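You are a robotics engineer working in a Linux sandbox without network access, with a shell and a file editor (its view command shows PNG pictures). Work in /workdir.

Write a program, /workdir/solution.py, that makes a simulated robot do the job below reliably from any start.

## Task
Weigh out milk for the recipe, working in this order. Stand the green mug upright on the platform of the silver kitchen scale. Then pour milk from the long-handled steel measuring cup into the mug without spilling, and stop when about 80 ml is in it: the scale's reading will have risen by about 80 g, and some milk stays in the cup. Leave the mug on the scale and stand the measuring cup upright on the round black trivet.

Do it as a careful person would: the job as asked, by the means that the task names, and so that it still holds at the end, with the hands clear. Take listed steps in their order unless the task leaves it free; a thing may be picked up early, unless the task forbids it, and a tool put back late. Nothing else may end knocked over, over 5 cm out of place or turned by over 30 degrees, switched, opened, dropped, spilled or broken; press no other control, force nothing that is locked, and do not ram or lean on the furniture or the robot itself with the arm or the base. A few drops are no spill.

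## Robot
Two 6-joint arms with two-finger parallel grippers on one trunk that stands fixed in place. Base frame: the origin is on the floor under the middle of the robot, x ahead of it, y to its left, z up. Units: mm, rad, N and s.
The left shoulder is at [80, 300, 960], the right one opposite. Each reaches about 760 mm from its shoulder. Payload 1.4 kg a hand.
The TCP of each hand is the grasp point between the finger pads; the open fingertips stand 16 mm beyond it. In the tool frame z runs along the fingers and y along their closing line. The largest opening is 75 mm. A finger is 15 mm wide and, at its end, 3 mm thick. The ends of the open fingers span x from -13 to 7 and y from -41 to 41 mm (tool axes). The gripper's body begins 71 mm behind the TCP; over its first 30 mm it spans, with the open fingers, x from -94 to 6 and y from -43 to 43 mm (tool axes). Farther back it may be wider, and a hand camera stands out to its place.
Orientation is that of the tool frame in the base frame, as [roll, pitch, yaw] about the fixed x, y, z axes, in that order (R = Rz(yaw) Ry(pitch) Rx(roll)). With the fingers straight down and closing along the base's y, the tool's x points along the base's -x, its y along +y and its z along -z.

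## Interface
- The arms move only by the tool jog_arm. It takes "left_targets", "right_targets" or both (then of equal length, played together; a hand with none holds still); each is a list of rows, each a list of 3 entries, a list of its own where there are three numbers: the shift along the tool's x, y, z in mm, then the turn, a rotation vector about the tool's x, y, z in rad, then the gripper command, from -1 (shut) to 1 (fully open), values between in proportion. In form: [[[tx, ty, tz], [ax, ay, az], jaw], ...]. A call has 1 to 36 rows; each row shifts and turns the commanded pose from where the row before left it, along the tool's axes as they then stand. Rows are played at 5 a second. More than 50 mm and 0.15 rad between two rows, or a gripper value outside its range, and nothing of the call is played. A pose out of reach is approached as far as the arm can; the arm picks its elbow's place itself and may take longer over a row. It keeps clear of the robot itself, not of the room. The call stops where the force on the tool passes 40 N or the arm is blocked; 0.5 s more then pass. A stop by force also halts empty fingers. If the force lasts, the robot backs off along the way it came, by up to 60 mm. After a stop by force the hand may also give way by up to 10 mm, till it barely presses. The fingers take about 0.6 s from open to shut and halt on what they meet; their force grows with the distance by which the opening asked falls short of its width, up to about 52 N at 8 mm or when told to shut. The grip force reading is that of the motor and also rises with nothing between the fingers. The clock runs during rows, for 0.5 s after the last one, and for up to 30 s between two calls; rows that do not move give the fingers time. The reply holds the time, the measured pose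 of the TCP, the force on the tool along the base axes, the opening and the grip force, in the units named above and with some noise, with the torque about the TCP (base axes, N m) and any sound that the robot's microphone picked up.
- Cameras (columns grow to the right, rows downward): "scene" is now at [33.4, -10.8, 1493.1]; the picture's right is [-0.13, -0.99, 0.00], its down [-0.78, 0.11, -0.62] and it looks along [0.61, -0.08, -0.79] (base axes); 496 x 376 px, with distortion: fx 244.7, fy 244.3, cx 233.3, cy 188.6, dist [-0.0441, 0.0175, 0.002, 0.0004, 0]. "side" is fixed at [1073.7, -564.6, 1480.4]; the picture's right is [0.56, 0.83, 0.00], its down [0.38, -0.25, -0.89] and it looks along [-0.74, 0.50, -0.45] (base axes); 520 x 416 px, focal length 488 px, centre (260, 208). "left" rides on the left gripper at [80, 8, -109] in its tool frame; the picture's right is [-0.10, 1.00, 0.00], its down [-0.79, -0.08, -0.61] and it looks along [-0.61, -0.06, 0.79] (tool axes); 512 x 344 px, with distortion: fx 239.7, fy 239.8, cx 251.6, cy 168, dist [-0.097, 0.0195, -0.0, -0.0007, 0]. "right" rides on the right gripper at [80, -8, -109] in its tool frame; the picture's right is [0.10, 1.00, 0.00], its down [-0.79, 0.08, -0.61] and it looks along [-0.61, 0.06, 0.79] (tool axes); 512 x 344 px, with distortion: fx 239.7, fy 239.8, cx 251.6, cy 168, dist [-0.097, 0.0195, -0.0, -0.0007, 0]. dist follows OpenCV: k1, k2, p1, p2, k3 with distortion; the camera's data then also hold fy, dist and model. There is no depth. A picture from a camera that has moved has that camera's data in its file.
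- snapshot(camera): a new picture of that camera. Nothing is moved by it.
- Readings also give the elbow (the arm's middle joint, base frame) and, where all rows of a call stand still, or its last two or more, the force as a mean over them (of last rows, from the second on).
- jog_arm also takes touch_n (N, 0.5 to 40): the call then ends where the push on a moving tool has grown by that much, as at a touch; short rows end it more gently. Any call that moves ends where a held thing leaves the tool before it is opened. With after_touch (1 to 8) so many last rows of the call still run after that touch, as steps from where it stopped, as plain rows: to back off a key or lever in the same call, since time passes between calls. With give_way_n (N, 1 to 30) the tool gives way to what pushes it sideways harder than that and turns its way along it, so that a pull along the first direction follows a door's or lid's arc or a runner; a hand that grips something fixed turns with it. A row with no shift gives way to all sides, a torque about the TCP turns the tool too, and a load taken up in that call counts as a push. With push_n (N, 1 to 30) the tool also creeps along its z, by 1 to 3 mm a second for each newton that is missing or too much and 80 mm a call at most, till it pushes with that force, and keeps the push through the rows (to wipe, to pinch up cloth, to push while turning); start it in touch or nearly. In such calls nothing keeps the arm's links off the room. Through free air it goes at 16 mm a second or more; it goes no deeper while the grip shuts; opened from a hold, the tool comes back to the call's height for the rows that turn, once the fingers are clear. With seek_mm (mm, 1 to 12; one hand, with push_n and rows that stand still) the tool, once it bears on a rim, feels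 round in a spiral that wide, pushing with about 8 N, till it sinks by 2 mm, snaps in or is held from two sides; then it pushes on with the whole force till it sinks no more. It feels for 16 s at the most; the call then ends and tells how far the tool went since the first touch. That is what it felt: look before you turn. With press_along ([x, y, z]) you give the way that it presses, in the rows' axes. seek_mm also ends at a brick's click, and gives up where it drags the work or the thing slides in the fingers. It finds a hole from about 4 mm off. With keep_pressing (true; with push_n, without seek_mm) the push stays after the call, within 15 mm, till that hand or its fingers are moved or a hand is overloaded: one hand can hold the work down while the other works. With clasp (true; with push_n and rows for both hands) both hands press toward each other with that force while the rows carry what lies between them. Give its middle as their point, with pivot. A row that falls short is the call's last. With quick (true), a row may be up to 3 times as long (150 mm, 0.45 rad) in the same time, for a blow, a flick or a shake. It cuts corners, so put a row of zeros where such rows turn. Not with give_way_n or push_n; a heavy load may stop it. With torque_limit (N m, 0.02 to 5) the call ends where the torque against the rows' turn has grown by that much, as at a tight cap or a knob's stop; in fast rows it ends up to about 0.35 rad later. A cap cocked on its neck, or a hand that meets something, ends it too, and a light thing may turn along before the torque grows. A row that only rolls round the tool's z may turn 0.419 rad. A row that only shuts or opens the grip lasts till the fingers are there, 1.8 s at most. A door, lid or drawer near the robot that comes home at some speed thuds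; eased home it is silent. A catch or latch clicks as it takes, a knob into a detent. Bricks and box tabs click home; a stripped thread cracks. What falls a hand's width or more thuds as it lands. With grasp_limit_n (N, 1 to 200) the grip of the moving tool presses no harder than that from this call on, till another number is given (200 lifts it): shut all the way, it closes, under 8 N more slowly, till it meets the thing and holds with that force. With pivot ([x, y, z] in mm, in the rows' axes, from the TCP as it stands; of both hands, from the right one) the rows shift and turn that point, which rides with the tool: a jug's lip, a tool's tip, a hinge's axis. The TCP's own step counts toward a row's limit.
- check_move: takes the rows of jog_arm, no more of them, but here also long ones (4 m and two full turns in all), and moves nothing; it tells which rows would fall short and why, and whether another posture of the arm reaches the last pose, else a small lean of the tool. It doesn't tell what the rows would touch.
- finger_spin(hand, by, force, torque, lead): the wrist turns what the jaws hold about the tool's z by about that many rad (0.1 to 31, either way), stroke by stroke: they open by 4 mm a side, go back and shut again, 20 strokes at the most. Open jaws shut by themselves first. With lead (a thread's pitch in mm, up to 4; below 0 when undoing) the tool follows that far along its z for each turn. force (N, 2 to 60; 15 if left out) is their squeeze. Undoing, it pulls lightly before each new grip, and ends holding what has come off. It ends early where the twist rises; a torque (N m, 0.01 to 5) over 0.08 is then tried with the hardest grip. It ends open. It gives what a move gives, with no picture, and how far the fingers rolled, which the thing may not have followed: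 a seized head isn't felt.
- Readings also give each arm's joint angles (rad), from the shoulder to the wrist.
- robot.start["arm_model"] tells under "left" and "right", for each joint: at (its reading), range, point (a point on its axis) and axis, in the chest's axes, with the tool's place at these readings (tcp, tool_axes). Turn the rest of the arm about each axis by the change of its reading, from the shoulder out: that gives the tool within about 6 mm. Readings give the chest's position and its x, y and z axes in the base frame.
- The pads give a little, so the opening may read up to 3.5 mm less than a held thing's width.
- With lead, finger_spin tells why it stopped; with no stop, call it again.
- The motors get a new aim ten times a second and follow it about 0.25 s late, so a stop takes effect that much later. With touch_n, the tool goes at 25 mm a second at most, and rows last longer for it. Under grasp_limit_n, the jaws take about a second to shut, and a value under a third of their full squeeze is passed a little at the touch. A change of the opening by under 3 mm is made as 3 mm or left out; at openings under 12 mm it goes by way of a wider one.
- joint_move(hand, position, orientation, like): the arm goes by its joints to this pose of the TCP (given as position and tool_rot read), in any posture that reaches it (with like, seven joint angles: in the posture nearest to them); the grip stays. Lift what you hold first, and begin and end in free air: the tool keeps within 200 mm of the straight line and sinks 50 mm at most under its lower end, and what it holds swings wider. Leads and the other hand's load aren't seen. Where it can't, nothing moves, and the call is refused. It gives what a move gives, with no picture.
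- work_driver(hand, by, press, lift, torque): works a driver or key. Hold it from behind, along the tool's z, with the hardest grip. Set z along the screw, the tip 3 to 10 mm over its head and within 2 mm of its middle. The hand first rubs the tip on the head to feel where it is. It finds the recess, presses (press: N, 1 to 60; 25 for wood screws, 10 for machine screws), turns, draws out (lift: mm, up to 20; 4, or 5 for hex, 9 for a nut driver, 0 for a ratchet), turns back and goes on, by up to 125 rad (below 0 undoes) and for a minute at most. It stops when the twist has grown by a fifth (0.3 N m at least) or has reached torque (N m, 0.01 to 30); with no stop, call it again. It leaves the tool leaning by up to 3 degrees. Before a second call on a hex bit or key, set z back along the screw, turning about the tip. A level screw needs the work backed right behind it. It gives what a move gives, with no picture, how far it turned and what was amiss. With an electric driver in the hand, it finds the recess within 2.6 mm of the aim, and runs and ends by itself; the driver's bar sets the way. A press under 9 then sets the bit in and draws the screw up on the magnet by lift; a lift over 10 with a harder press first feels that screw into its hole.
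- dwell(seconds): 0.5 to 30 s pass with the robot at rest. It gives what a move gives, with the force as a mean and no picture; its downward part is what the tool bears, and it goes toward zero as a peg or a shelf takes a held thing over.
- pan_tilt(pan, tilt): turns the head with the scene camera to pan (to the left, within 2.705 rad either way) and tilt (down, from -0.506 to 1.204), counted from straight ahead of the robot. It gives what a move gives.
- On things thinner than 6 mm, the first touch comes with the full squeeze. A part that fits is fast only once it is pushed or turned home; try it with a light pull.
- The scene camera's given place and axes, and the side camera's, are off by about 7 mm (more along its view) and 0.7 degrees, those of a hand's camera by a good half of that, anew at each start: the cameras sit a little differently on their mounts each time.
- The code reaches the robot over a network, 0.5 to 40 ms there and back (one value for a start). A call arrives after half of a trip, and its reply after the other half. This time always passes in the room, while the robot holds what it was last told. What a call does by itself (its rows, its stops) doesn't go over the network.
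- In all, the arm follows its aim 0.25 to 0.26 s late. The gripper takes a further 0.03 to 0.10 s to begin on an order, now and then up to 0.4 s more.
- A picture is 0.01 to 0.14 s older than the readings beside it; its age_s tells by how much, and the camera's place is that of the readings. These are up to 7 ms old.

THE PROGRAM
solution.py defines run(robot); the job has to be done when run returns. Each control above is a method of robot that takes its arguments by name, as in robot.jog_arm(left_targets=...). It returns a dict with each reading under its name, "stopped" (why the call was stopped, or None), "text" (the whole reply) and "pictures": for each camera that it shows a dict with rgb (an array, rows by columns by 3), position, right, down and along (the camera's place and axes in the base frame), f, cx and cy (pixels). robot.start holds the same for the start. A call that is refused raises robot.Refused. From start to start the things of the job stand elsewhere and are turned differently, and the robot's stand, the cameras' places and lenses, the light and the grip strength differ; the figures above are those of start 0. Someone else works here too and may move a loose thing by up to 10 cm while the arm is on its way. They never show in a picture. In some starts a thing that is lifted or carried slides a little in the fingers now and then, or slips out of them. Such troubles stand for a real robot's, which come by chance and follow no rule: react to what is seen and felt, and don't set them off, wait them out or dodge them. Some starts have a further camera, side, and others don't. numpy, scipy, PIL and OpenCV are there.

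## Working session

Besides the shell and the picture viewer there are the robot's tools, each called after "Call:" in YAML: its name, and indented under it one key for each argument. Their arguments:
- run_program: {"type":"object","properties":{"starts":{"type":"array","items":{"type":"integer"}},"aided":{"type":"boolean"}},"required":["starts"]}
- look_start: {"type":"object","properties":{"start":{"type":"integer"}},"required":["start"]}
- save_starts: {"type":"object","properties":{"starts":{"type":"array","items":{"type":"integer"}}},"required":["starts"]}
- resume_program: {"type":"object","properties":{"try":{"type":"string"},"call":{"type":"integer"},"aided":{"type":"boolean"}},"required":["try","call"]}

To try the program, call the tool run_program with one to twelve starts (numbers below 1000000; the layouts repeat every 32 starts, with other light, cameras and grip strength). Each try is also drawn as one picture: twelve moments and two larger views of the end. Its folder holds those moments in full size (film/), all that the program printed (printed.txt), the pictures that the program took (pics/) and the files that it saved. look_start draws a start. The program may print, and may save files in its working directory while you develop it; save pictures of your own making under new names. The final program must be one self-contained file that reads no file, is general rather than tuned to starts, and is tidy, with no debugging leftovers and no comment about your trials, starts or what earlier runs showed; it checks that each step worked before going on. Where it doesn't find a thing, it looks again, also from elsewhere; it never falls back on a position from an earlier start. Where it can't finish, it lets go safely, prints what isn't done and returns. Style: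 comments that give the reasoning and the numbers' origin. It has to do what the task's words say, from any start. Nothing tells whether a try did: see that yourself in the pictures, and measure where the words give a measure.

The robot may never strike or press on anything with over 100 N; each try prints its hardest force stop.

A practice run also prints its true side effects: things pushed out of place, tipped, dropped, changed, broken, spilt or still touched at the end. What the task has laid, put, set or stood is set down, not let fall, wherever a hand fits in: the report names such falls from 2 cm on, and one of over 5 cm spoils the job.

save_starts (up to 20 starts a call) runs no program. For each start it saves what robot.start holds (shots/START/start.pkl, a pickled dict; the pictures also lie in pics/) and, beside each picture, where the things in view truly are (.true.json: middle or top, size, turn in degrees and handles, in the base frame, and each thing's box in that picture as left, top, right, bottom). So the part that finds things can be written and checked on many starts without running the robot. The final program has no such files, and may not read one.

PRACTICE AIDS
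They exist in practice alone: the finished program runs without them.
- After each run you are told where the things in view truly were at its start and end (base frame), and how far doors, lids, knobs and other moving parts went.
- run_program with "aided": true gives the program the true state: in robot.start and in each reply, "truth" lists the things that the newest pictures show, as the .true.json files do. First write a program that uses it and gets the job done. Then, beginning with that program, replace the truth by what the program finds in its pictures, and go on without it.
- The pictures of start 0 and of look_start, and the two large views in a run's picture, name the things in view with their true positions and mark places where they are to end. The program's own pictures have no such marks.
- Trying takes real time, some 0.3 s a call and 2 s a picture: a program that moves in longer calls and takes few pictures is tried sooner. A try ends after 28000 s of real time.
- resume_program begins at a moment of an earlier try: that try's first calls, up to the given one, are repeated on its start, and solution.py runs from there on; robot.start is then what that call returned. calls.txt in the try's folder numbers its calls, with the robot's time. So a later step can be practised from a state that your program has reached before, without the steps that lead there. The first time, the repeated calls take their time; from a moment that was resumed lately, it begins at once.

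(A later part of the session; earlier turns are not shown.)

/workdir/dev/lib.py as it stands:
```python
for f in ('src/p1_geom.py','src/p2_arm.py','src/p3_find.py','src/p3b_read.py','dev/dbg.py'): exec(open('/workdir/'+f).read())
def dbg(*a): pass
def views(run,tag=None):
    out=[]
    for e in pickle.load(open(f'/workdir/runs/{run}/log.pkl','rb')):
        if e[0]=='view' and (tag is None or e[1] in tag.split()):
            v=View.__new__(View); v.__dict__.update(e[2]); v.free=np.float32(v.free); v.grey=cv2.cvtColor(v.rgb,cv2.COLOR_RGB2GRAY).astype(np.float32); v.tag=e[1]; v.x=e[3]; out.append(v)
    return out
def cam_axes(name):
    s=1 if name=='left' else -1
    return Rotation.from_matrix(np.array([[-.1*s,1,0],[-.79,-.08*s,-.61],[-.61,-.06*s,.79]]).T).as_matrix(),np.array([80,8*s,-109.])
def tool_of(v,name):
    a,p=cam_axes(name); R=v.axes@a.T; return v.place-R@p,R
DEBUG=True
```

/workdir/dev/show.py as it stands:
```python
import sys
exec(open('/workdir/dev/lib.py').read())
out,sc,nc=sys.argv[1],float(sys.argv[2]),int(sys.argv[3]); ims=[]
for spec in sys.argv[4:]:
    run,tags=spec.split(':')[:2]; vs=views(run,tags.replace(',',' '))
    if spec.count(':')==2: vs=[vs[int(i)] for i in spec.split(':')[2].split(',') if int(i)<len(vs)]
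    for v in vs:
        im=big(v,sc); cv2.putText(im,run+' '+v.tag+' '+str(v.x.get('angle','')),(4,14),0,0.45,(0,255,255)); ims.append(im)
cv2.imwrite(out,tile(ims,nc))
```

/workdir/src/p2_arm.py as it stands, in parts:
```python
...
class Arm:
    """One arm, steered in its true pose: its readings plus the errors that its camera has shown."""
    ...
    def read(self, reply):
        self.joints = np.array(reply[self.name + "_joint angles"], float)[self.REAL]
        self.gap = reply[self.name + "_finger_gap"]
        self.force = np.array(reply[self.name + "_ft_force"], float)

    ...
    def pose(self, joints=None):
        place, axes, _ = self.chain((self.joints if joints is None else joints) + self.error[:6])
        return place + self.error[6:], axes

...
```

Call:
run_program:
  starts: [0,3,5,30]
  aided: true

```text
start 0: the program ran to its end; ended at 258 s after 143 calls; force stops 0; side effects: none; picture: runs/018_start0/film.png
truly, at the start (base frame, mm): mug middle [422.0, -239.0, 947.0], turned -71.0 degrees; kitchen scale pan top [588.0, -50.0, 918.0], turned -90.0 degrees; measuring cup middle [659.0, 73.0, 926.0], turned -90.0 degrees; trivet top [430.0, 196.0, 918.0], turned 146.0 degrees; trivet middle [430.0, 196.0, 909.0], turned 146.0 degrees; crumb tub middle [722.0, 375.0, 926.0], turned -73.0 degrees; kitchen scale tare button middle [484.0, -105.0, 919.0], slid to -0.0 (shut 0.0, open 2.0)
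truly, at the end (base frame, mm): mug middle [589.0, -73.0, 965.0], turned -49.0 degrees; kitchen scale pan top [588.0, -50.0, 918.0], turned -90.0 degrees; measuring cup middle [447.0, 165.0, 944.0], turned -47.0 degrees; trivet top [430.0, 196.0, 918.0], turned 146.0 degrees; trivet middle [430.0, 196.0, 909.0], turned 146.0 degrees; kitchen scale tare button middle [484.0, -105.0, 919.0], slid to -0.0 (shut 0.0, open 2.0)
truly, parts that move: kitchen scale tare button slides from 0 (shut) to 2 (open) mm: -0 at the start, -0 to -0 on the way, -0 at the end; top right drawer unit drawer slides from 0 (shut) to 475 (open) mm: 0 at the start, 0 to 0 on the way, 0 at the end; second right drawer unit drawer slides from 0 (shut) to 475 (open) mm: 0 at the start, 0 to 0 on the way, 0 at the end

start 3: the program crashed; ended at 479 s after 224 calls; force stops 0; side effects: none; picture: runs/018_start3/film.png
truly, at the start (base frame, mm): mug middle [595.0, -231.0, 947.0], turned 131.0 degrees; kitchen scale pan top [638.0, -50.0, 918.0], turned -90.0 degrees; measuring cup middle [709.0, 73.0, 926.0], turned -90.0 degrees; trivet top [525.0, 183.0, 918.0], turned -85.0 degrees; trivet middle [525.0, 183.0, 909.0], turned -85.0 degrees; kitchen scale tare button middle [534.0, -105.0, 919.0], slid to -0.0 (shut 0.0, open 2.0); top right drawer unit drawer middle [609.0, -200.0, 781.0], slid to 0.0 (shut 0.0, open 475.0); right base cupboard door middle [409.0, 201.0, 511.0], turned to 0.0 degrees (shut 0.0, open 108.0); kitchen scale middle [620.0, -50.0, 909.0], turned -90.0 degrees; second right drawer unit drawer middle [609.0, -200.0, 637.0], slid to 0.0 (shut 0.0, open 475.0)
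truly, at the end (base frame, mm): mug middle [619.0, -54.0, 965.0], turned 149.0 degrees; kitchen scale pan top [638.0, -50.0, 918.0], turned -90.0 degrees; measuring cup middle [550.0, 141.0, 944.0], turned -66.0 degrees; trivet top [525.0, 183.0, 918.0], turned -85.0 degrees; trivet middle [525.0, 183.0, 909.0], turned -85.0 degrees
truly, parts that move: kitchen scale tare button slides from 0 (shut) to 2 (open) mm: -0 at the start, -0 to -0 on the way, -0 at the end; top right drawer unit drawer slides from 0 (shut) to 475 (open) mm: 0 at the start, 0 to 0 on the way, 0 at the end; right base cupboard door turns from 0 (shut) to 108 (open) degrees: 0 at the start, 0 to 0 on the way, 0 at the end; second right drawer unit drawer slides from 0 (shut) to 475 (open) mm: 0 at the start, 0 to 0 on the way, 0 at the end
the left arm cannot reach [ 683.  347. 1049.]
the left arm cannot reach [ 678.  308. 1055.]
the left arm cannot reach [ 683.  346. 1052.]
the left arm cannot reach [ 606.  153. 1075.]
the left arm cannot reach [ 682.  346. 1052.]
the left arm cannot reach [ 678.  299. 1056.]
Traceback (most recent call last):
  File "solution.py", line 1236, in run
    finally: _pickle.dump(_LOG, open('log.pkl', 'wb'))
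             ~~~~~~~~~~~~^^^^^^^^^^^^^^^^^^^^^^^^^^^^^
_pickle.PicklingError: Can't pickle <class '<run_path>.Trouble'>: import of module '<run_path>' failed

start 5: the program crashed; ended at 623 s after 299 calls; force stops 0; side effects: none; picture: runs/018_start5/film.png
truly, at the start (base frame, mm): mug middle [481.0, -274.0, 947.0], turned 118.0 degrees; kitchen scale pan top [588.0, -100.0, 918.0], turned -90.0 degrees; measuring cup middle [659.0, 23.0, 926.0], turned -90.0 degrees; trivet top [423.0, 159.0, 918.0], turned -39.0 degrees; trivet middle [423.0, 159.0, 909.0], turned -39.0 degrees; kitchen scale tare button middle [484.0, -155.0, 919.0], slid to -0.0 (shut 0.0, open 2.0); crumb tub middle [722.0, 325.0, 926.0], turned -73.0 degrees
truly, at the end (base frame, mm): mug middle [564.0, -115.0, 965.0], turned 137.0 degrees; kitchen scale pan top [588.0, -100.0, 918.0], turned -90.0 degrees; measuring cup middle [476.0, 140.0, 944.0], turned -51.0 degrees; trivet top [423.0, 159.0, 918.0], turned -39.0 degrees; trivet middle [423.0, 159.0, 909.0], turned -39.0 degrees; kitchen scale tare button middle [484.0, -155.0, 919.0], slid to -0.0 (shut 0.0, open 2.0)
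truly, parts that move: kitchen scale tare button slides from 0 (shut) to 2 (open) mm: -0 at the start, -0 to -0 on the way, -0 at the end; top right drawer unit drawer slides from 0 (shut) to 475 (open) mm: 0 at the start, 0 to 0 on the way, 0 at the end; second right drawer unit drawer slides from 0 (shut) to 475 (open) mm: 0 at the start, 0 to 0 on the way, 0 at the end
the left arm cannot reach [ 563.  101. 1068.]
the left arm cannot reach [ 642.  289. 1052.]
the left arm cannot reach [ 557.   99. 1074.]
the left arm cannot reach [ 643.  286. 1052.]
the left arm cannot reach [ 644.  295. 1051.]
the left arm cannot reach [ 642.  288. 1052.]
Traceback (most recent call last):
  File "solution.py", line 1236, in run
    finally: _pickle.dump(_LOG, open('log.pkl', 'wb'))
             ~~~~~~~~~~~~^^^^^^^^^^^^^^^^^^^^^^^^^^^^^
_pickle.PicklingError: Can't pickle <class '<run_path>.Trouble'>: import of module '<run_path>' failed

start 30: the program crashed; ended at 311 s after 111 calls; force stops 0; side effects: none; picture: runs/018_start30/film.png
truly, at the start (base frame, mm): mug middle [562.0, -93.0, 947.0], turned 42.0 degrees; kitchen scale pan top [588.0, 150.0, 918.0], turned -90.0 degrees; measuring cup middle [659.0, 273.0, 926.0], turned -90.0 degrees; trivet top [444.0, 355.0, 918.0], turned 97.0 degrees; trivet middle [444.0, 355.0, 909.0], turned 97.0 degrees; top right drawer unit drawer middle [559.0, 0.0, 781.0], slid to 0.0 (shut 0.0, open 475.0); kitchen scale tare button middle [484.0, 95.0, 919.0], slid to -0.0 (shut 0.0, open 2.0); second right drawer unit drawer middle [559.0, 0.0, 637.0], slid to 0.0 (shut 0.0, open 475.0)
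truly, at the end (base frame, mm): mug middle [599.0, 148.0, 965.0], turned 38.0 degrees; kitchen scale pan top [588.0, 150.0, 918.0], turned -90.0 degrees; measuring cup middle [659.0, 273.0, 926.0], turned -90.0 degrees; trivet top [444.0, 355.0, 918.0], turned 97.0 degrees; trivet middle [444.0, 355.0, 909.0], turned 97.0 degrees; kitchen scale tare button middle [484.0, 95.0, 919.0], slid to -0.0 (shut 0.0, open 2.0)
truly, parts that move: top right drawer unit drawer slides from 0 (shut) to 475 (open) mm: 0 at the start, 0 to 0 on the way, 0 at the end; kitchen scale tare button slides from 0 (shut) to 2 (open) mm: -0 at the start, -0 to -0 on the way, -0 at the end; second right drawer unit drawer slides from 0 (shut) to 475 (open) mm: 0 at the start, 0 to 0 on the way, 0 at the end
the left arm cannot reach [ 611.  304. 1038.]
the left arm cannot reach [ 612.  304. 1038.]
the left arm cannot reach [ 611.  305. 1038.]
the left arm cannot reach [ 611.  305. 1038.]
the left arm cannot reach [ 611.  305. 1038.]
the left arm cannot reach [ 612.  305. 1038.]
the left arm cannot reach [ 611.  305. 1038.]
Traceback (most recent call last):
  File "solution.py", line 1236, in run
    finally: _pickle.dump(_LOG, open('log.pkl', 'wb'))
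             ~~~~~~~~~~~~^^^^^^^^^^^^^^^^^^^^^^^^^^^^^
_pickle.PicklingError: Can't pickle <class '<run_path>.Trouble'>: import of module '<run_path>' failed
```

```bash
cd /workdir && sed -i 's/_LOG.append((.dbg., a)); //' dev/rec.py && grep -v "^ sq\|^read\|^tip\|^down\|^low" runs/018_start0/dbg.txt; echo; grep -v "^ sq\|^read\|^tip\|^down\|^low" runs/018_start3/dbg.txt | head -70
```

```text
  scale [564.7 -43.7 918. ] 0.1 0.75
  trivet [426.5 198.8 918. ] 0.81
  cup [653.5 120.5 900. ] -90.0 0.99
  mug [ 413.5 -216.5  900. ] 0.84
TODO ['mug', 'milk', 'cup'] 4
scale r [ 2.5  7.1 -6.8] 0.93
mug r [-1.4  1.6  5.2] lean 0 0.89
plan right handle -75 take 14 put 26 final -63 34 46 46
mug r [-2.2  2.   3.2] lean 0 0.83
mug r [ 0.3 -2.6 -0.6] lean 0 0.81
at mug [ 0.   0.6 -0.7]
gap 7.9
held 7.6 [5.9 2.4 0.3] 1 0.90
held 7.6 [0.5 0.2 1.5] 2 0.91
  scale [564.9 -44.5 918. ] 0.7 0.77
  trivet [426.2 198.3 918. ] 0.81
  cup [652.8 119.3 900. ] -90.0 0.99
  mug [572.9 -56.5 918. ] 0.85
TODO ['milk', 'cup'] 29
scale r [-1.2 -0.1  5.4] 0.88
scale r [ 2.8 -0.8  0.3] 0.87
watch l [16.1 -2.3  5.6] 0.74
cup [-3.   5.7  9.3] 0.92
cup [-2.2 -0.6 -2.8] 0.82
cup [-0.5 -1.3 -1.6] 0.66
at cup [-0.3  0.5  1.8]
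at cup [0.4 0.1 3.9]
shut 2.2 [-1.1 -1.1  3.8]
lift 2.2 [  1.1  -2.7 -10.7]
watch r [3.7 3.2 2.2] 0.86
spot [-0.5 -8.4  4.7] 0.80 TRUE tilt 10 mid/lat/h [ 0.6 -9.4 45.8]
watch r [-6.3 10.4 -9.5] 0.74
watch r [-6.  13.3 -7. ] 0.83
spot [ 4.9 -9.3  0.2] 0.69 TRUE tilt 10 mid/lat/h [ 8.6 -3.  23.8]
scale r [-3.2  1.7 -1.2] 0.90
scale r [ 2.1 -1.3  0.3] 0.87
watch r [5.  4.4 1.2] 0.83
spot [ 3.   1.3 -3.4] 0.71 TRUE tilt 10 mid/lat/h [ 9.3 -2.2 21.8]
spot [3.2 2.  0.8] 0.65 TRUE tilt 10 mid/lat/h [ 8.2  0.5 14.8]
spot [-3.8 -2.2  1.5] 0.58 TRUE tilt 13 mid/lat/h [ 4.  -0.5  9.1]
spot [-2.7 -0.9  1. ] 0.63 TRUE tilt 16 mid/lat/h [ 3.1 -0.5  8.5]
spot [-4.7 -0.3 -0.3] 0.66 TRUE tilt 19 mid/lat/h [ 2.1 -0.5  6. ]
spot [-3.8 -0.7  0.8] 0.69 TRUE tilt 22 mid/lat/h [ 3.  -1.1  7.6]
spot [-1.6  0.1  0.2] 0.68 TRUE tilt 25 mid/lat/h [ 3.  -1.1  6.3]
spot [ 2.5 -0.2  0.9] 0.69 TRUE tilt 28 mid/lat/h [ 3.2 -1.2  7.3]
spot [-3.7 -0.2  0.3] 0.73 TRUE tilt 31 mid/lat/h [ 3.3 -0.6  6.4]
spot [-2.7 -0.7  1. ] 0.72 TRUE tilt 34 mid/lat/h [ 3.3 -1.5  8.6]
spot [-2.5  0.5 -1. ] 0.70 TRUE tilt 37 mid/lat/h [ 3.5 -0.4  7.2]
spot [-3.3 -0.7  1.1] 0.74 TRUE tilt 40 mid/lat/h [ 3.2 -1.3  9.8]
spot [-2.8 -0.4 -1.2] 0.73 TRUE tilt 43 mid/lat/h [ 2.5 -0.3  8.6]
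spot [0.4 0.9 0.6] 0.72 TRUE tilt 46 mid/lat/h [ 3.3 -1.2 10.6]
spot [-5.5  0.2 -0.1] 0.73 TRUE tilt 49 mid/lat/h [ 3.7 -1.1 10.9]
spot [-5.8 -1.1 -0.2] 0.73 TRUE tilt 52 mid/lat/h [ 2.8 -2.3 12.2]
spot [ 0.8 -0.   1.9] 0.74 TRUE tilt 54 mid/lat/h [ 2.  -2.1  9.3]
spot [ 1.2  0.1 -0.3] 0.74 TRUE tilt 55 mid/lat/h [ 3.1 -2.4  9. ]
poured 79
put yaw -1
  scale [562.  -43.7 918. ] 0.8 0.78
  trivet [425.3 198.5 918. ] 0.79
  cup [411.7 199.5 918. ] -48.0 0.85
  mug [571.  -55.9 918. ] 0.84
TODO [] 143

  scale [619.9 -57.2 918. ] -0.4 0.79
  trivet [526.5 169.2 918. ] 0.78
  cup [707.9 106.4 900. ] -90.0 0.99
  mug [ 608.  -247.4  900. ] 0.86
TODO ['mug', 'milk', 'cup'] 8
scale r [ 3.1 17.8  3.7] 0.91
mug r [-2.1 -6.5  2.9] lean 0 0.88
plan right handle 125 take -10 put 22 final 157 43 58 60
mug r [-2.3  5.  -0.2] lean 0 0.82
mug r [ 1.3 -1.2  1. ] lean 0 0.74
at mug [-1.  -1.5 -0.7]
gap 9.5
held 7.5 [13.3  1.1 -0.6] 3 0.81
held 7.5 [-1.4  1.2 -1.5] 2 0.76
  scale [622.1 -54.8 918. ] 0.2 0.73
  trivet [525.1 170.3 918. ] 0.78
  cup [706.8 108.2 900. ] -90.0 0.99
  mug [633.3 -69.  918. ] 0.87
TODO ['milk', 'cup'] 33
scale r [-1.2 -6.3 -1.8] 0.87
scale r [-4.5  0.3  0.8] 0.85
watch l [-5.7  8.1 -3.2] 0.63
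cup [-3.6  9.1  7.9] 0.93
cup [-1.9 -0.4 -2.9] 0.84
cup [-1.6 -2.3 -1.6] 0.65
at cup [-0.8  0.2  3.3]
at cup [ 0.4 -0.8  7.2]
shut 2.2 [-2.5 -1.3  6.1]
lift 2.2 [  0.6  -1.4 -10.8]
watch r [12.9  0.7  3.5] 0.82
spot [-3.2 -7.   0.9] 0.73 TRUE tilt 10 mid/lat/h [ 1.4 -2.9 40.8]
watch r [ 6.5  7.8 -8.8] 0.80
watch r [ 5.2 11.  -9.4] 0.94
spot [ 6.4 -8.2 -0.1] 0.74 TRUE tilt 10 mid/lat/h [10.5 -0.3 23.8]
scale r [ 1.  -1.   0.4] 0.85
scale r [ 1.5 -0.8  0.6] 0.89
watch r [9.5 2.2 2.1] 0.79
spot [ 5.3  1.5 -3.3] 0.76 TRUE tilt 10 mid/lat/h [11.2 -1.  21.8]
spot [37.9 11.4 -1.6] 0.60 TRUE tilt 11 mid/lat/h [8.2 2.4 2.6]
spot [-1.2 -2.6  2.5] 0.59 TRUE tilt 13 mid/lat/h [3.8 1.5 9.1]
spot [-1.9 -2.9 -0.2] 0.60 TRUE tilt 16 mid/lat/h [2.3 0.7 5.5]
spot [-4.  -0.5 -0.1] 0.69 TRUE tilt 19 mid/lat/h [1.1 2.  4. ]
spot [ 1.2 -1.4 -0. ] 0.63 TRUE tilt 22 mid/lat/h [2.7 2.  6.6]
spot [ 2.5 -0.1  0.2] 0.69 TRUE tilt 25 mid/lat/h [3.2 3.3 5.5]
spot [ 2.5  0.5 -0.5] 0.69 TRUE tilt 28 mid/lat/h [2.1 3.8 5.4]
spot [-3.4 -0.   2.8] 0.71 TRUE tilt 31 mid/lat/h [4.4 3.7 9.5]
spot [-4.4 -0.7  1.6] 0.72 TRUE tilt 34 mid/lat/h [3.5 4.  7.8]
spot [-4.4 -0.3  0.5] 0.69 TRUE tilt 37 mid/lat/h [ 2.6  3.7 10.2]
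spot [-3.2 -0.2  0.1] 0.73 TRUE tilt 40 mid/lat/h [ 3.6  3.3 10.9]
spot [-3.1  0.1  0.6] 0.72 TRUE tilt 43 mid/lat/h [ 5.1  3.7 10.7]
spot [-4.2  0.1  0.5] 0.72 TRUE tilt 46 mid/lat/h [ 5.8  3.1 12.8]
spot [-3.8 -0.2 -0.5] 0.74 TRUE tilt 49 mid/lat/h [ 2.8  1.7 11. ]
spot [ 0.8 -0.3  1. ] 0.74 TRUE tilt 51 mid/lat/h [ 2.9  2.1 11.9]
spot [-3.5  0.1  0.5] 0.75 TRUE tilt 52 mid/lat/h [ 3.2  2.4 10.4]
poured 81
put yaw -11
  scale [620.  -56.1 918. ] 0.1 0.75
  trivet [522.4 169.3 918. ] 0.62
  cup [688.4 516.9 900. ] 34.5 0.86
  mug [633.8 -69.8 918. ] 0.87
TODO ['cup'] 147
scale r [ 2.   1.6 -0.9] 0.88
scale r [ 2.4 -0.9 -0.5] 0.87
watch l [ 3.7 -3.8  5.3] 0.69
TROUBLE the left arm cannot reach [ 683.  347. 1049.] 154
  scale [618.6 -55.  918. ] 0.6 0.75
  trivet [521.2 169.9 918. ] 0.62
  cup [689.1 496.8 900. ] 45.0 0.86
  mug [632.4 -69.2 918. ] 0.87
TODO ['cup'] 161
```

View /workdir/runs/018_start0/film.png

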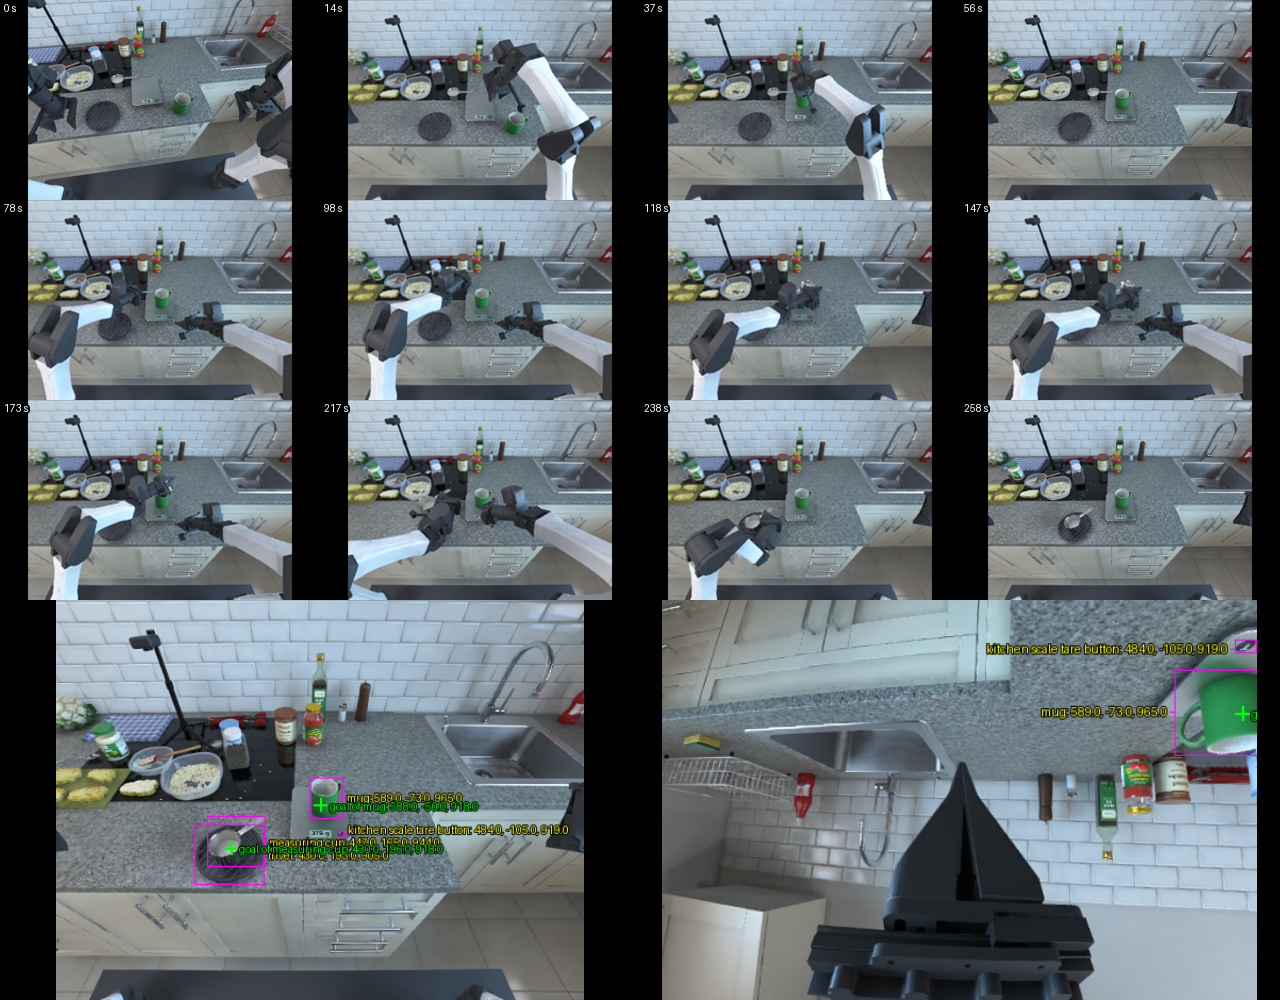

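```bash
cd /workdir && grep -v "^ sq\|^read\|^tip\|^down\|^low" runs/018_start5/dbg.txt | head -100 | cut -c1-110; echo; grep -v "^read\|^tip\|^down\|^low" runs/018_start30/dbg.txt | head -40; python3 - <<'E'
import pickle
d=pickle.load(open('shots/0/start.pkl','rb')); print(d['arm_model']['left']['range'])
E
```

```text
  scale [ 570.9 -100.3  918. ] -0.4 0.70
  trivet [426.1 152.9 918. ] 0.82
  cup [658.8  63.5 900. ] -90.0 0.98
  mug [ 491.4 -287.6  900. ] 0.80
TODO ['mug', 'milk', 'cup'] 4
scale r [20.5 -3.1 25.9] 0.74
mug r [-13.1   1.3 -28.3] lean 0 0.85
plan right handle 115 take -28 put 20 final 163 34 46 49
mug r [ 1.3 -1.1  0.6] lean 0 0.79
mug r [0.8 0.1 0.1] lean 0 0.78
at mug [-0.   0.1 -0.6]
gap 9.9
held 6.8 [22.3 -7.2  2.1] 8 0.82
held 6.8 [ 1.6  1.2 -4.9] 6 0.72
  scale [ 570.  -100.8  918. ] -1.0 0.65
  trivet [425.5 153.8 918. ] 0.82
  cup [657.7  64.3 900. ] -90.0 0.98
  mug [ 577.6 -126.3  918. ] 0.81
TODO ['milk', 'cup'] 31
scale r [-11.8   7.2 -29.1] 0.90
scale r [ 3.2  0.1 -1.8] 0.88
watch l [-4.9 10.6  0.4] 0.62
cup [-5.2  9.3  9.3] 0.94
cup [-4.5 -0.5 -3.5] 0.84
cup [-1.9 -1.1 -0.8] 0.65
at cup [-0.7 -0.4  1.9]
at cup [-0.7  0.9  3.4]
shut 2.1 [-1.4  0.5  2.9]
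lift 2.1 [  0.7  -1.7 -12.1]
watch r [ 4.  -1.1  1.3] 0.79
spot [-11.3  -8.7   5.8] 0.79 TRUE tilt 10 mid/lat/h [-6.2 -1.3 44. ]
watch r [ 2.9  4.5 13.6] 0.79
watch r [5.  8.6 3.7] 0.91
spot [ 6.6 -9.2  1. ] 0.71 TRUE tilt 10 mid/lat/h [10.4 -2.1 24. ]
scale r [-4.3 -0.  -0.6] 0.86
scale r [ 4.8 -0.3  3.9] 0.87
watch r [ 3.9 -0.4 -0.2] 0.74
spot [ 7.1 -0.1 -0.3] 0.69 TRUE tilt 10 mid/lat/h [11.2 -2.7 24. ]
watch r [-10.5  -2.7   8.6] 0.51
spot [  2.8  13.  -12.5] 0.54 TRUE tilt 11 mid/lat/h [ 8.5  4.2 -4.2]
poured 0
watch r [0.1 7.4 2.9] 0.81
watch r [ 0.8 12.5 -3.3] 0.90
spot [  1.4 -12.   11.5] 0.74 TRUE tilt 10 mid/lat/h [ 1.1 -6.5 35. ]
scale r [-3.8 -0.4 -2.4] 0.89
scale r [ 2.4  0.4 -3.2] 0.87
watch r [ 5.4 -1.1  3.6] 0.78
spot [-4.3 -8.1 12.4] 0.75 TRUE tilt 9 mid/lat/h [ 2.3 -5.6 38.3]
spot [-4.3 -0.3 -6.9] 0.53 TRUE tilt 10 mid/lat/h [3.3 1.8 6. ]
poured 0
watch r [ 5.7  8.1 15. ] 0.78
watch r [5.7 9.2 5.3] 0.91
spot [ 0.7 -5.4  3. ] 0.71 TRUE tilt 10 mid/lat/h [ 5.5  1.4 25. ]
scale r [-3.   0.6  3.4] 0.87
scale r [ 3.1  0.  -1.3] 0.86
watch r [ 5.8 -0.8  1.8] 0.75
spot [ 0.7 -0.6  3.8] 0.74 TRUE tilt 10 mid/lat/h [ 6.3  0.8 28. ]
spot [ 5.5  1.4 -4.2] 0.60 TRUE tilt 10 mid/lat/h [ 6.1  2.2 11. ]
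spot [-6.8  6.2 -5.5] 0.51 TRUE tilt 13 mid/lat/h [2.6 1.9 7.3]
poured 0
watch r [0.7 6.6 4.2] 0.80
watch r [ 1.2 10.6 -3.1] 0.91
spot [  0.7 -14.8   5.8] 0.72 TRUE tilt 9 mid/lat/h [ 3.3 -2.6 30.3]
scale r [-5.  -0.4 -7.2] 0.87
scale r [ 5.3 -1.7  5.3] 0.88
watch r [ 4.6 -1.   2.6] 0.76
spot [-2.7 -4.5  7.7] 0.71 TRUE tilt 9 mid/lat/h [ 4.1 -3.2 33.3]
spot [ 1.6 -0.9 -5. ] 0.58 TRUE tilt 10 mid/lat/h [3.9 2.6 8. ]
spot [-7.2  0.4 -0.6] 0.59 TRUE tilt 13 mid/lat/h [3.8 2.8 3.4]
spot [-4.8  0.3  1.2] 0.56 TRUE tilt 16 mid/lat/h [4.3 3.1 6.8]
spot [-0.9  0.2  0.6] 0.63 TRUE tilt 19 mid/lat/h [3.5 1.7 7.3]
spot [14.3 -2.9 -2. ] 0.64 TRUE tilt 22 mid/lat/h [ 6.5 -1.9  6.9]
spot [9.2 0.7 0.7] 0.71 TRUE tilt 25 mid/lat/h [ 9.9 -0.4  6.7]
spot [15.8 -2.4 -3.6] 0.71 TRUE tilt 28 mid/lat/h [11.5 -6.5  1.3]
spot [18.9 -0.8 -0.5] 0.68 TRUE tilt 32 mid/lat/h [10.7 -5.2  2.5]
spot [17.1 -0.   0.1] 0.67 TRUE tilt 34 mid/lat/h [12.  -5.   4.7]
spot [6.9 2.  2.9] 0.66 TRUE tilt 37 mid/lat/h [12.9 -3.4  6.2]
spot [6.2 0.7 1.1] 0.69 TRUE tilt 40 mid/lat/h [13.4 -4.8  8.8]
spot [6.3 0.8 1.4] 0.69 TRUE tilt 43 mid/lat/h [12.3 -5.8 10.6]
spot [ 5.  -0.2 -0.7] 0.68 TRUE tilt 46 mid/lat/h [12.2 -5.3  8.7]
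spot [5.9 0.1 1.1] 0.69 TRUE tilt 49 mid/lat/h [12.  -4.9  9.9]
spot [18.  -0.4  1.9] 0.66 TRUE tilt 51 mid/lat/h [12.6 -4.3  9.8]
spot [ 6.8  1.6 -0.7] 0.69 TRUE tilt 51 mid/lat/h [12.6 -4.3  9.8]
poured 81
put yaw 3
  scale [ 570.8 -102.1  918. ] -0.2 0.65
  trivet [427.5 152.4 918. ] 0.71
  cup [647.7 456.9 900. ] -117.0 0.86
  mug [ 578.8 -128.2  918. ] 0.80
TODO ['cup'] 220
scale r [-3.2  1.7  0.8] 0.88
scale r [ 3.7 -0.2 -0.3] 0.86
watch l [ -7.1 -11.3   6.7] 0.65
TROUBLE the left arm cannot reach [ 563.  101. 1068.] 227
  scale [ 571.2 -100.   918. ] -0.3 0.64
  trivet [427.5 154.7 918. ] 0.71
  cup [647.  460.7 900. ] 43.5 0.86
  mug [ 579.3 -126.1  918. ] 0.80
TODO ['cup'] 234
scale r [-2.4 -2.7 -0.5] 0.88

  scale [566.9 155.3 918. ] 1.1 0.93
  trivet [439.4 362.1 918. ] 0.75
  cup [659.8 323.7 900. ] -90.0 0.98
  mug [ 548.9 -103.6  900. ] 0.86
TODO ['mug', 'milk', 'cup'] 6
 sq l [-0.6  2.7  3.8] 0.21 183
scale l [ 1.5 -6.5 -0.9] 0.81
 sq l [ 0.6  0.4 -0.1] 0.14 219
mug l [-2.2  1.8  3.4] lean 0 0.83
plan left handle 45 take -40 put -32 final 53 58 43 73
 sq l [ 0.1  0.4 -0.3] 0.14 258
mug l [-3.9  2.3  1.1] lean 0 0.78
 sq l [-0.  -0.2 -0.3] 0.14 275
mug l [0.6 2.  0.1] lean 0 0.71
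at mug [-0.7 -1.2 -0.7]
gap 8.6
held 8.4 [ 6.5 -7.6  0.7] 2 0.78
held 8.0 [ 5.2 -1.4 -1.9] 3 0.78
  scale [564.6 155.  918. ] 0.8 0.94
  trivet [438.8 361.8 918. ] 0.75
  cup [658.9 323.7 900. ] -91.5 0.98
  mug [585.4 142.7 918. ] 0.85
TODO ['milk', 'cup'] 34
 sq r [-0.3 -0.3  0.1] 0.14 272
scale r [ 1.  -0.5  1. ] 0.90
 sq r [-0.2 -0.1 -0. ] 0.14 219
scale r [-1.1  0.   1.5] 0.89
 sq l [-0.2  1.2 -0.6] 0.11 158
watch l [-13.5  -4.6  -3.9] 0.76
TROUBLE the left arm cannot reach [ 611.  304. 1038.] 42
  scale [565.8 154.  918. ] 0.8 0.94
  trivet [439.5 361.7 918. ] 0.75
  cup [659.8 323.  900. ] -91.5 0.98
  mug [586.2 141.8 918. ] 0.85
TODO ['milk', 'cup'] 47
 sq r [-0.  -0.  -0.1] 0.14 260
scale r [-0.3  0.1 -1.2] 0.91
 sq r [ 0.1 -0.   0. ] 0.11 261
scale r [-0.5  0.8  1.6] 0.92
 sq l [-0.1  0.   0.1] 0.13 171
[[-2.58309, 3.01942], [-1.53589, 2.05949], [0.0, 0.0], [0.03491, 3.05433], [-1.53589, 1.53589], [0.03491, 3.10669], [-2.05949, 2.05949]]
```

```bash
cd /workdir && python3 dev/show.py pics/a.png 1 3 018_start0:trivetL,trivetS,trivet; cat dev/dbg.py
```

```text
import pickle
np.set_printoptions(precision=2,suppress=True,linewidth=200)
def draw(im,cam,X,col,sc=1,closed=True):
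    if closed: X=np.vstack([X,X[:1]])
    uv=cam.project(X); ok=((X-cam.place)@cam.axes[:,2]>10)&(np.abs(uv)<2000).all(1)
    for i in range(len(uv)-1):
        if ok[i] and ok[i+1]: cv2.line(im,tuple(np.int32(((uv[i]+.5)*sc-.5)*16)),tuple(np.int32(((uv[i+1]+.5)*sc-.5)*16)),col,1,cv2.LINE_AA,4)
def rect(c,a,b):
    P=np.array([[a,b,0],[-a,b,0],[-a,-b,0],[a,-b,0],[a,b,0]])
    return np.array(c)+np.vstack([np.linspace(P[i],P[i+1],20) for i in range(4)])
def tile(ims,nc):
    H=max(i.shape[0] for i in ims);W=max(i.shape[1] for i in ims)
    ims=[np.pad(i,((0,H-i.shape[0]),(0,W-i.shape[1]),(0,0))) for i in ims]
    while len(ims)%nc: ims.append(np.zeros_like(ims[0]))
    return np.vstack([np.hstack(ims[k:k+nc]) for k in range(0,len(ims),nc)])
def big(v,sc): return cv2.resize(v.rgb[:,:,::-1],None,fx=sc,fy=sc,interpolation=cv2.INTER_CUBIC)
def rectify(cam,o,ex,ey,xr,yr,ppm):
    xs=np.arange(xr[0],xr[1],1/ppm); ys=np.arange(yr[0],yr[1],1/ppm)
    X=np.array(o)+xs[None,:,None]*np.array(ex)+ys[:,None,None]*np.array(ey)
    uv=cam.project(X).astype(np.float32)
    return cv2.remap(cam.rgb,uv[...,0],uv[...,1],cv2.INTER_CUBIC)
def gridim(im,xr,yr,ppm,step=10):
    im=im[:,:,::-1].copy(); ov=im.copy()
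    for x in range(int(np.ceil(xr[0]/step))*step,int(xr[1]),step):
        u=int((x-xr[0])*ppm); cv2.line(ov,(u,0),(u,im.shape[0]),(0,0,255) if x==0 else (0,255,255),1)
    for y in range(int(np.ceil(yr[0]/step))*step,int(yr[1]),step):
        v=int((y-yr[0])*ppm); cv2.line(ov,(0,v),(im.shape[1],v),(0,0,255) if y==0 else (0,255,255),1)
    im=cv2.addWeighted(im,0.8,ov,0.2,0)
    for x in range(int(np.ceil(xr[0]/step/2))*step*2,int(xr[1]),step*2): cv2.putText(im,str(x),(int((x-xr[0])*ppm),10),0,0.35,(0,0,255))
    for y in range(int(np.ceil(yr[0]/step/2))*step*2,int(yr[1]),step*2): cv2.putText(im,str(y),(0,int((y-yr[0])*ppm)),0,0.35,(0,0,255))
    return im
def hand_view(entry,name):
    _,tag,r,H=entry; v=View(r['pictures'][name]); h=H[name]
    p=np.array(h[name+'_position']); R=Rotation.from_euler('xyz',h[name+'_tool_rot']).as_matrix()
    for part in gripper_parts(h[name+'_finger_gap']): v.hide(p+part@R.T,8)
    return v,p,R
```

View /workdir/pics/a.png

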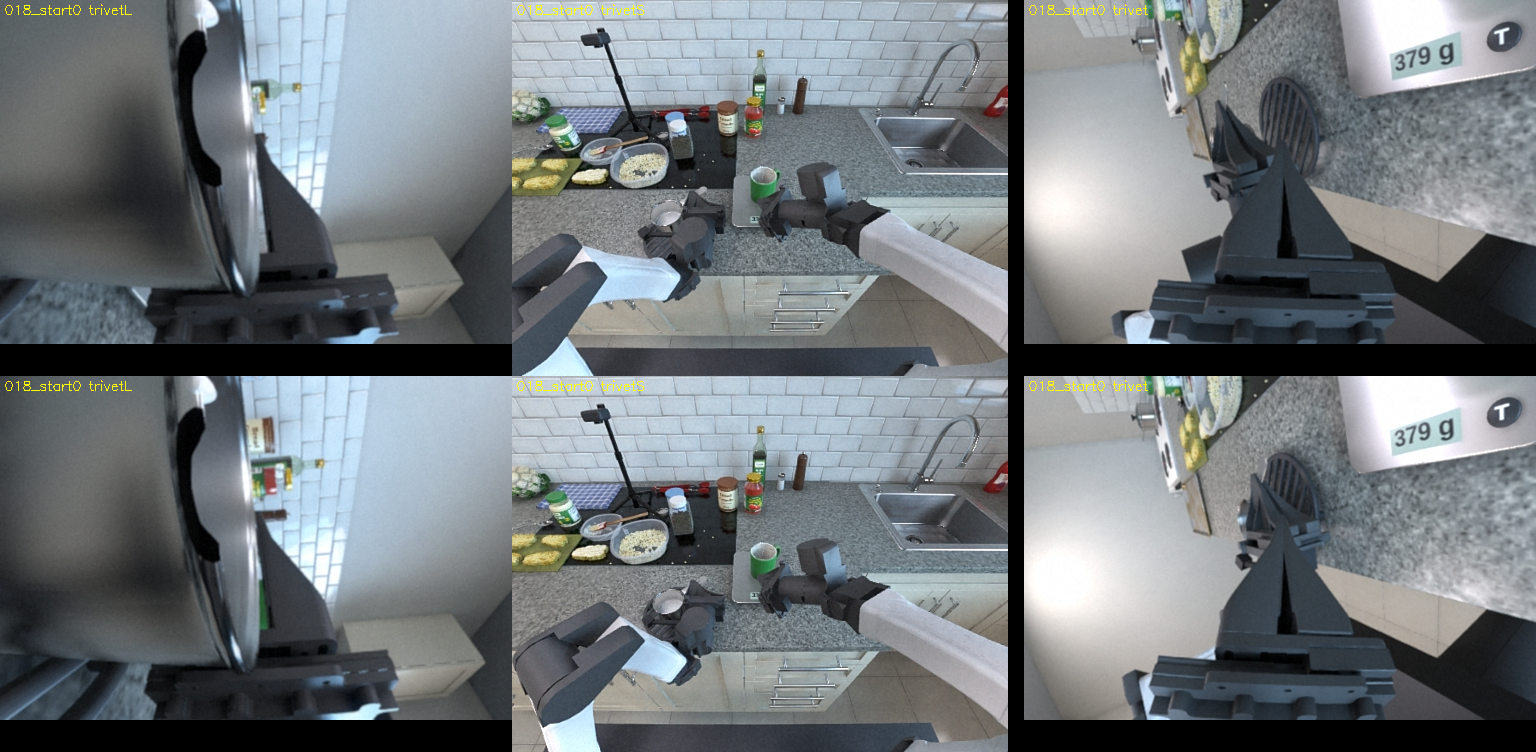

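```bash
cd /workdir && cat > dev/t24.py <<'E'
import sys
exec(open('/workdir/dev/lib.py').read())
class R: start=pickle.load(open('/workdir/shots/0/start.pkl','rb'))
for run in sys.argv[1:]:
    L=[e for e in pickle.load(open(f'/workdir/runs/{run}/log.pkl','rb')) if e[0]=='call']
    A=Arm(R,'left')
    for i,e in enumerate(L):
        if e[1]=='jog_arm' and 'left_targets' in e[2]:
            d=pickle.loads(e[4])[1]; A.__dict__.update(d); A.read(e[3])
            print(i+1,len(e[2]['left_targets']),'w%.1f'%A.load[0],'lead',np.degrees(A.lead),'miss',np.degrees(A.goal-A.joints),A.pose()[0]-A.pose(A.goal)[0])
E
python3 dev/t24.py 018_start0
```

```text
1 12 w0.0 lead [-0.15 -0.45 -0.45 -0.4  -0.2  -0.3 ] miss [-0.01  0.29  0.04  0.32 -0.06  0.15] [0.11 0.39 2.03]
36 36 w0.0 lead [ 0.15  0.45  0.45 -0.4  -0.2  -0.3 ] miss [ 0.61  0.29 -0.04 -0.25  0.05 -0.54] [1.95 5.54 0.97]
37 2 w0.0 lead [ 0.15  0.45  0.45 -0.4  -0.2  -0.3 ] miss [ 0.21 -0.05 -0.1  -0.19  0.16  0.09] [ 0.43  1.52 -1.97]
39 12 w0.0 lead [-0.15  0.45 -0.45  0.4   0.2   0.3 ] miss [-0.17  0.26 -0.16 -0.04 -0.06 -0.1 ] [-1.39 -1.12  1.02]
41 5 w0.0 lead [ 0.15  0.45  0.45 -0.4   0.2   0.3 ] miss [-0.01  0.14 -0.02 -0.1  -0.27  0.17] [-0.02  0.73  1.07]
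43 3 w0.0 lead [ 0.15  0.45  0.45 -0.4  -0.2   0.3 ] miss [ 0.11  0.31  0.13 -0.52  0.14  0.23] [0.04 0.72 2.15]
45 11 w0.0 lead [ 0.15  0.45  0.45 -0.4   0.2  -0.3 ] miss [ 0.14  0.33 -0.13 -0.43 -0.14  0.13] [0.03 1.97 0.69]
46 1 w0.0 lead [ 0.23  0.65 -0.23 -0.66 -0.1   0.15] miss [ 0.02 -0.01 -0.13 -0.03 -0.02  0.07] [-0.34  0.45 -1.15]
47 13 w0.0 lead [ 0.15  0.45 -0.45  0.4   0.2   0.3 ] miss [ 0.13  0.1  -0.01  0.27  0.36  0.13] [0.31 0.28 2.32]
48 1 w0.0 lead [ 0.23  0.51 -0.45  0.56  0.42  0.38] miss [ 0.01 -0.01  0.1   0.27 -0.15 -0.16] [0.65 0.41 1.74]
49 1 w0.0 lead [ 0.23  0.51  0.23  0.73 -0.1  -0.15] miss [ 0.01 -0.01  0.1   0.04 -0.04  0.01] [0.44 0.12 0.89]
51 4 w0.0 lead [ 0.23  0.51  0.23  0.73 -0.1  -0.15] miss [ 0.01 -0.01  0.1  -0.64  0.07  0.01] [-0.03 -0.05 -2.03]
52 12 w1.0 lead [ 0.23  0.45  0.45 -0.4  -0.2   0.3 ] miss [-0.16  0.05 -0.13 -1.72 -0.11 -0.59] [-1.07 -1.13 -8.22]
53 24 w2.5 lead [ 0.23 -0.45 -0.45  0.4  -0.2  -0.3 ] miss [-0.16 -0.67  0.31 -1.5   0.07  0.62] [  1.12  -2.68 -10.66]
54 33 w2.5 lead [ 0.15  0.45 -0.45  0.4  -0.2   0.3 ] miss [-0.07  0.22  0.02 -1.52 -0.13  0.14] [-0.74  0.06 -3.77]
56 15 w2.5 lead [-0.15  0.45 -0.45 -0.4  -0.2   0.3 ] miss [-0.12  0.21  0.31 -1.44  0.1   0.52] [-1.22 -1.02 -0.78]
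58 6 w2.5 lead [-0.15  0.45  0.45 -0.4  -0.2   0.3 ] miss [-0.16  0.22  0.58 -1.81 -0.05  0.3 ] [-0.68 -1.44 -0.2 ]
59 1 w2.5 lead [-0.24  0.58  0.8  -1.48 -0.2   0.48] miss [-0.04  0.22  0.18 -1.23  0.07  0.3 ] [-0.58 -0.33 -1.15]
75 4 w2.5 lead [ 0.15  0.45  0.45 -0.4   0.2   0.3 ] miss [ 0.04  0.23  0.36 -1.58 -0.19  0.15] [ 0.94  0.55 -1.1 ]
77 5 w2.5 lead [-0.15  0.45 -0.45 -0.4  -0.2   0.3 ] miss [ 0.04  0.45 -0.02 -1.9  -0.01  0.48] [-0.24  0.96 -3.01]
79 5 w2.5 lead [-0.15  0.45 -0.45 -0.4  -0.2   0.3 ] miss [-0.11  0.08  0.09 -1.21 -0.04  0.27] [-0.53 -0.84 -3.22]
81 5 w2.5 lead [-0.15  0.45 -0.45 -0.4  -0.2   0.3 ] miss [-0.22  0.08  0.21 -1.56 -0.14  0.28] [-0.87 -1.73 -3.75]
83 5 w2.5 lead [-0.15  0.45 -0.45 -0.4  -0.2   0.3 ] miss [-0.13  0.12  0.23 -1.6   0.01  0.24] [-0.61 -1.28 -3.36]
85 5 w2.5 lead [-0.15  0.45 -0.45 -0.4  -0.2   0.3 ] miss [-0.15  0.04  0.25 -1.57  0.12  0.31] [-0.77 -1.78 -3.85]
87 5 w2.5 lead [-0.15  0.45 -0.45 -0.4   0.2   0.3 ] miss [-0.07  0.02  0.27 -1.43 -0.02  0.23] [ 0.2  -0.95 -3.34]
89 5 w2.5 lead [-0.15  0.45 -0.45 -0.4   0.2   0.3 ] miss [-0.12  0.11  0.31 -1.57 -0.01  0.22] [-0.29 -1.34 -2.65]
91 5 w2.5 lead [-0.15  0.45 -0.45 -0.4   0.2   0.3 ] miss [-0.03  0.04  0.15 -0.86  0.19  0.12] [-0.33 -0.8  -1.76]
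93 5 w2.4 lead [-0.15  0.45 -0.45 -0.4   0.2   0.3 ] miss [-0.11  0.06  0.37 -1.3  -0.06  0.02] [ 0.03 -1.25 -1.67]
95 5 w2.3 lead [-0.15  0.45 -0.45 -0.4   0.2   0.3 ] miss [-0.02  0.11  0.3  -1.11  0.12  0.11] [ 0.06 -0.62 -0.87]
97 5 w2.1 lead [-0.15  0.45 -0.45 -0.4   0.2   0.3 ] miss [-0.01  0.26  0.3  -1.1   0.27 -0.02] [-0.66 -0.62  0.65]
99 5 w2.0 lead [-0.15  0.45 -0.45 -0.4   0.2   0.3 ] miss [-0.11  0.06  0.35 -0.8   0.06 -0.  ] [-0.47 -1.41  0.22]
101 5 w1.9 lead [-0.15  0.45 -0.45 -0.4   0.2   0.3 ] miss [-0.12  0.34  0.35 -1.33 -0.13  0.09] [-0.51 -0.79  1.22]
103 5 w1.8 lead [-0.15  0.45 -0.45 -0.4   0.2   0.3 ] miss [-0.07  0.19  0.46 -0.79  0.18  0.16] [-0.62 -1.    2.67]
105 3 w1.8 lead [-0.15  0.45  0.45 -0.4   0.2   0.3 ] miss [-0.12  0.14  0.21 -1.11  0.26  0.07] [-1.04 -1.69 -1.36]
107 3 w1.7 lead [-0.15  0.45  0.45 -0.4   0.2   0.3 ] miss [-0.14  0.14  0.25 -0.68 -0.12 -0.02] [-0.56 -1.14  0.85]
109 14 w1.7 lead [ 0.15 -0.45  0.45  0.4  -0.2  -0.3 ] miss [ 0.11 -0.7   0.29 -0.34  0.32 -0.26] [ 2.07 -1.17 -6.79]
113 36 w1.7 lead [ 0.15 -0.45  0.45  0.4  -0.2  -0.3 ] miss [ 0.09 -0.34  0.55 -0.86  0.43  0.26] [ 1.02 -1.13 -2.44]
114 11 w1.7 lead [ 0.15 -0.45 -0.45  0.4   0.2  -0.3 ] miss [ 0.13 -0.64  0.46 -0.56 -0.04  0.31] [ 2.83 -0.44 -5.03]
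115 36 w1.7 lead [-0.15 -0.45  0.45 -0.4   0.2   0.3 ] miss [-0.34 -0.75  0.44  0.2   0.26  0.03] [ 1.43 -4.96 -1.58]
116 2 w1.7 lead [-0.15 -0.45  0.45 -0.4   0.2   0.3 ] miss [-0.22 -0.58  0.22  0.2  -0.03  0.03] [ 0.84 -2.71 -1.96]
121 10 w1.7 lead [-0.15  0.45  0.45 -0.4   0.2   0.3 ] miss [ 0.01 -0.63  0.47  0.06 -0.03  0.08] [ 1.79 -1.29 -1.35]
126 7 w1.7 lead [-0.15  0.45  0.45 -0.4   0.2   0.3 ] miss [ 0.04 -0.49  0.1   0.54  0.24  0.45] [ 0.78 -0.79 -0.87]
133 3 w1.7 lead [-0.15  0.45  0.45 -0.4  -0.2  -0.3 ] miss [ 0.07 -0.15  0.22 -0.56 -0.17  0.38] [ 0.79  0.42 -1.35]
134 5 w1.7 lead [-0.15  0.45  0.45 -0.4  -0.2   0.3 ] miss [ 0.07  0.08  0.38  1.45 -0.17  0.78] [1.17 0.11 7.57]
135 3 w0.0 lead [-0.15  0.45  0.45 -0.4  -0.2   0.3 ] miss [ 0.07  0.36  0.4   2.88 -0.17  1.3 ] [ 1.    0.24 14.34]
136 2 w0.0 lead [-0.15 -0.45  0.45  0.4  -0.2   0.3 ] miss [ 0.04 -0.63  0.16  1.02 -0.03  0.49] [ 0.67 -0.1  -0.13]
137 5 w0.0 lead [-0.15 -0.45  0.45  0.4  -0.2   0.3 ] miss [ 0.04 -0.63  0.16  0.1  -0.03 -0.19] [ 0.67 -0.1  -3.5 ]
138 9 w0.0 lead [ 0.15 -0.45  0.45 -0.4   0.2   0.3 ] miss [ 0.1  -0.99  0.37  0.42  0.15 -0.19] [ 1.59 -0.97 -3.77]
139 16 w0.0 lead [ 0.15 -0.45  0.45  0.4   0.2   0.3 ] miss [ 0.1  -0.76 -0.03  0.42  0.15 -0.42] [ 1.31 -0.73 -3.95]
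140 36 w0.0 lead [-0.15 -0.45 -0.45  0.4  -0.2   0.3 ] miss [-3.31 -0.63 -2.89  6.38 -2.26  2.45] [22.47  5.5  -6.38]
141 5 w0.0 lead [-0.15 -0.45 -0.45  0.4  -0.2   0.3 ] miss [-0.22  0.41 -1.    1.06  0.21 -0.25] [ 2.02 -0.76 -1.69]
```

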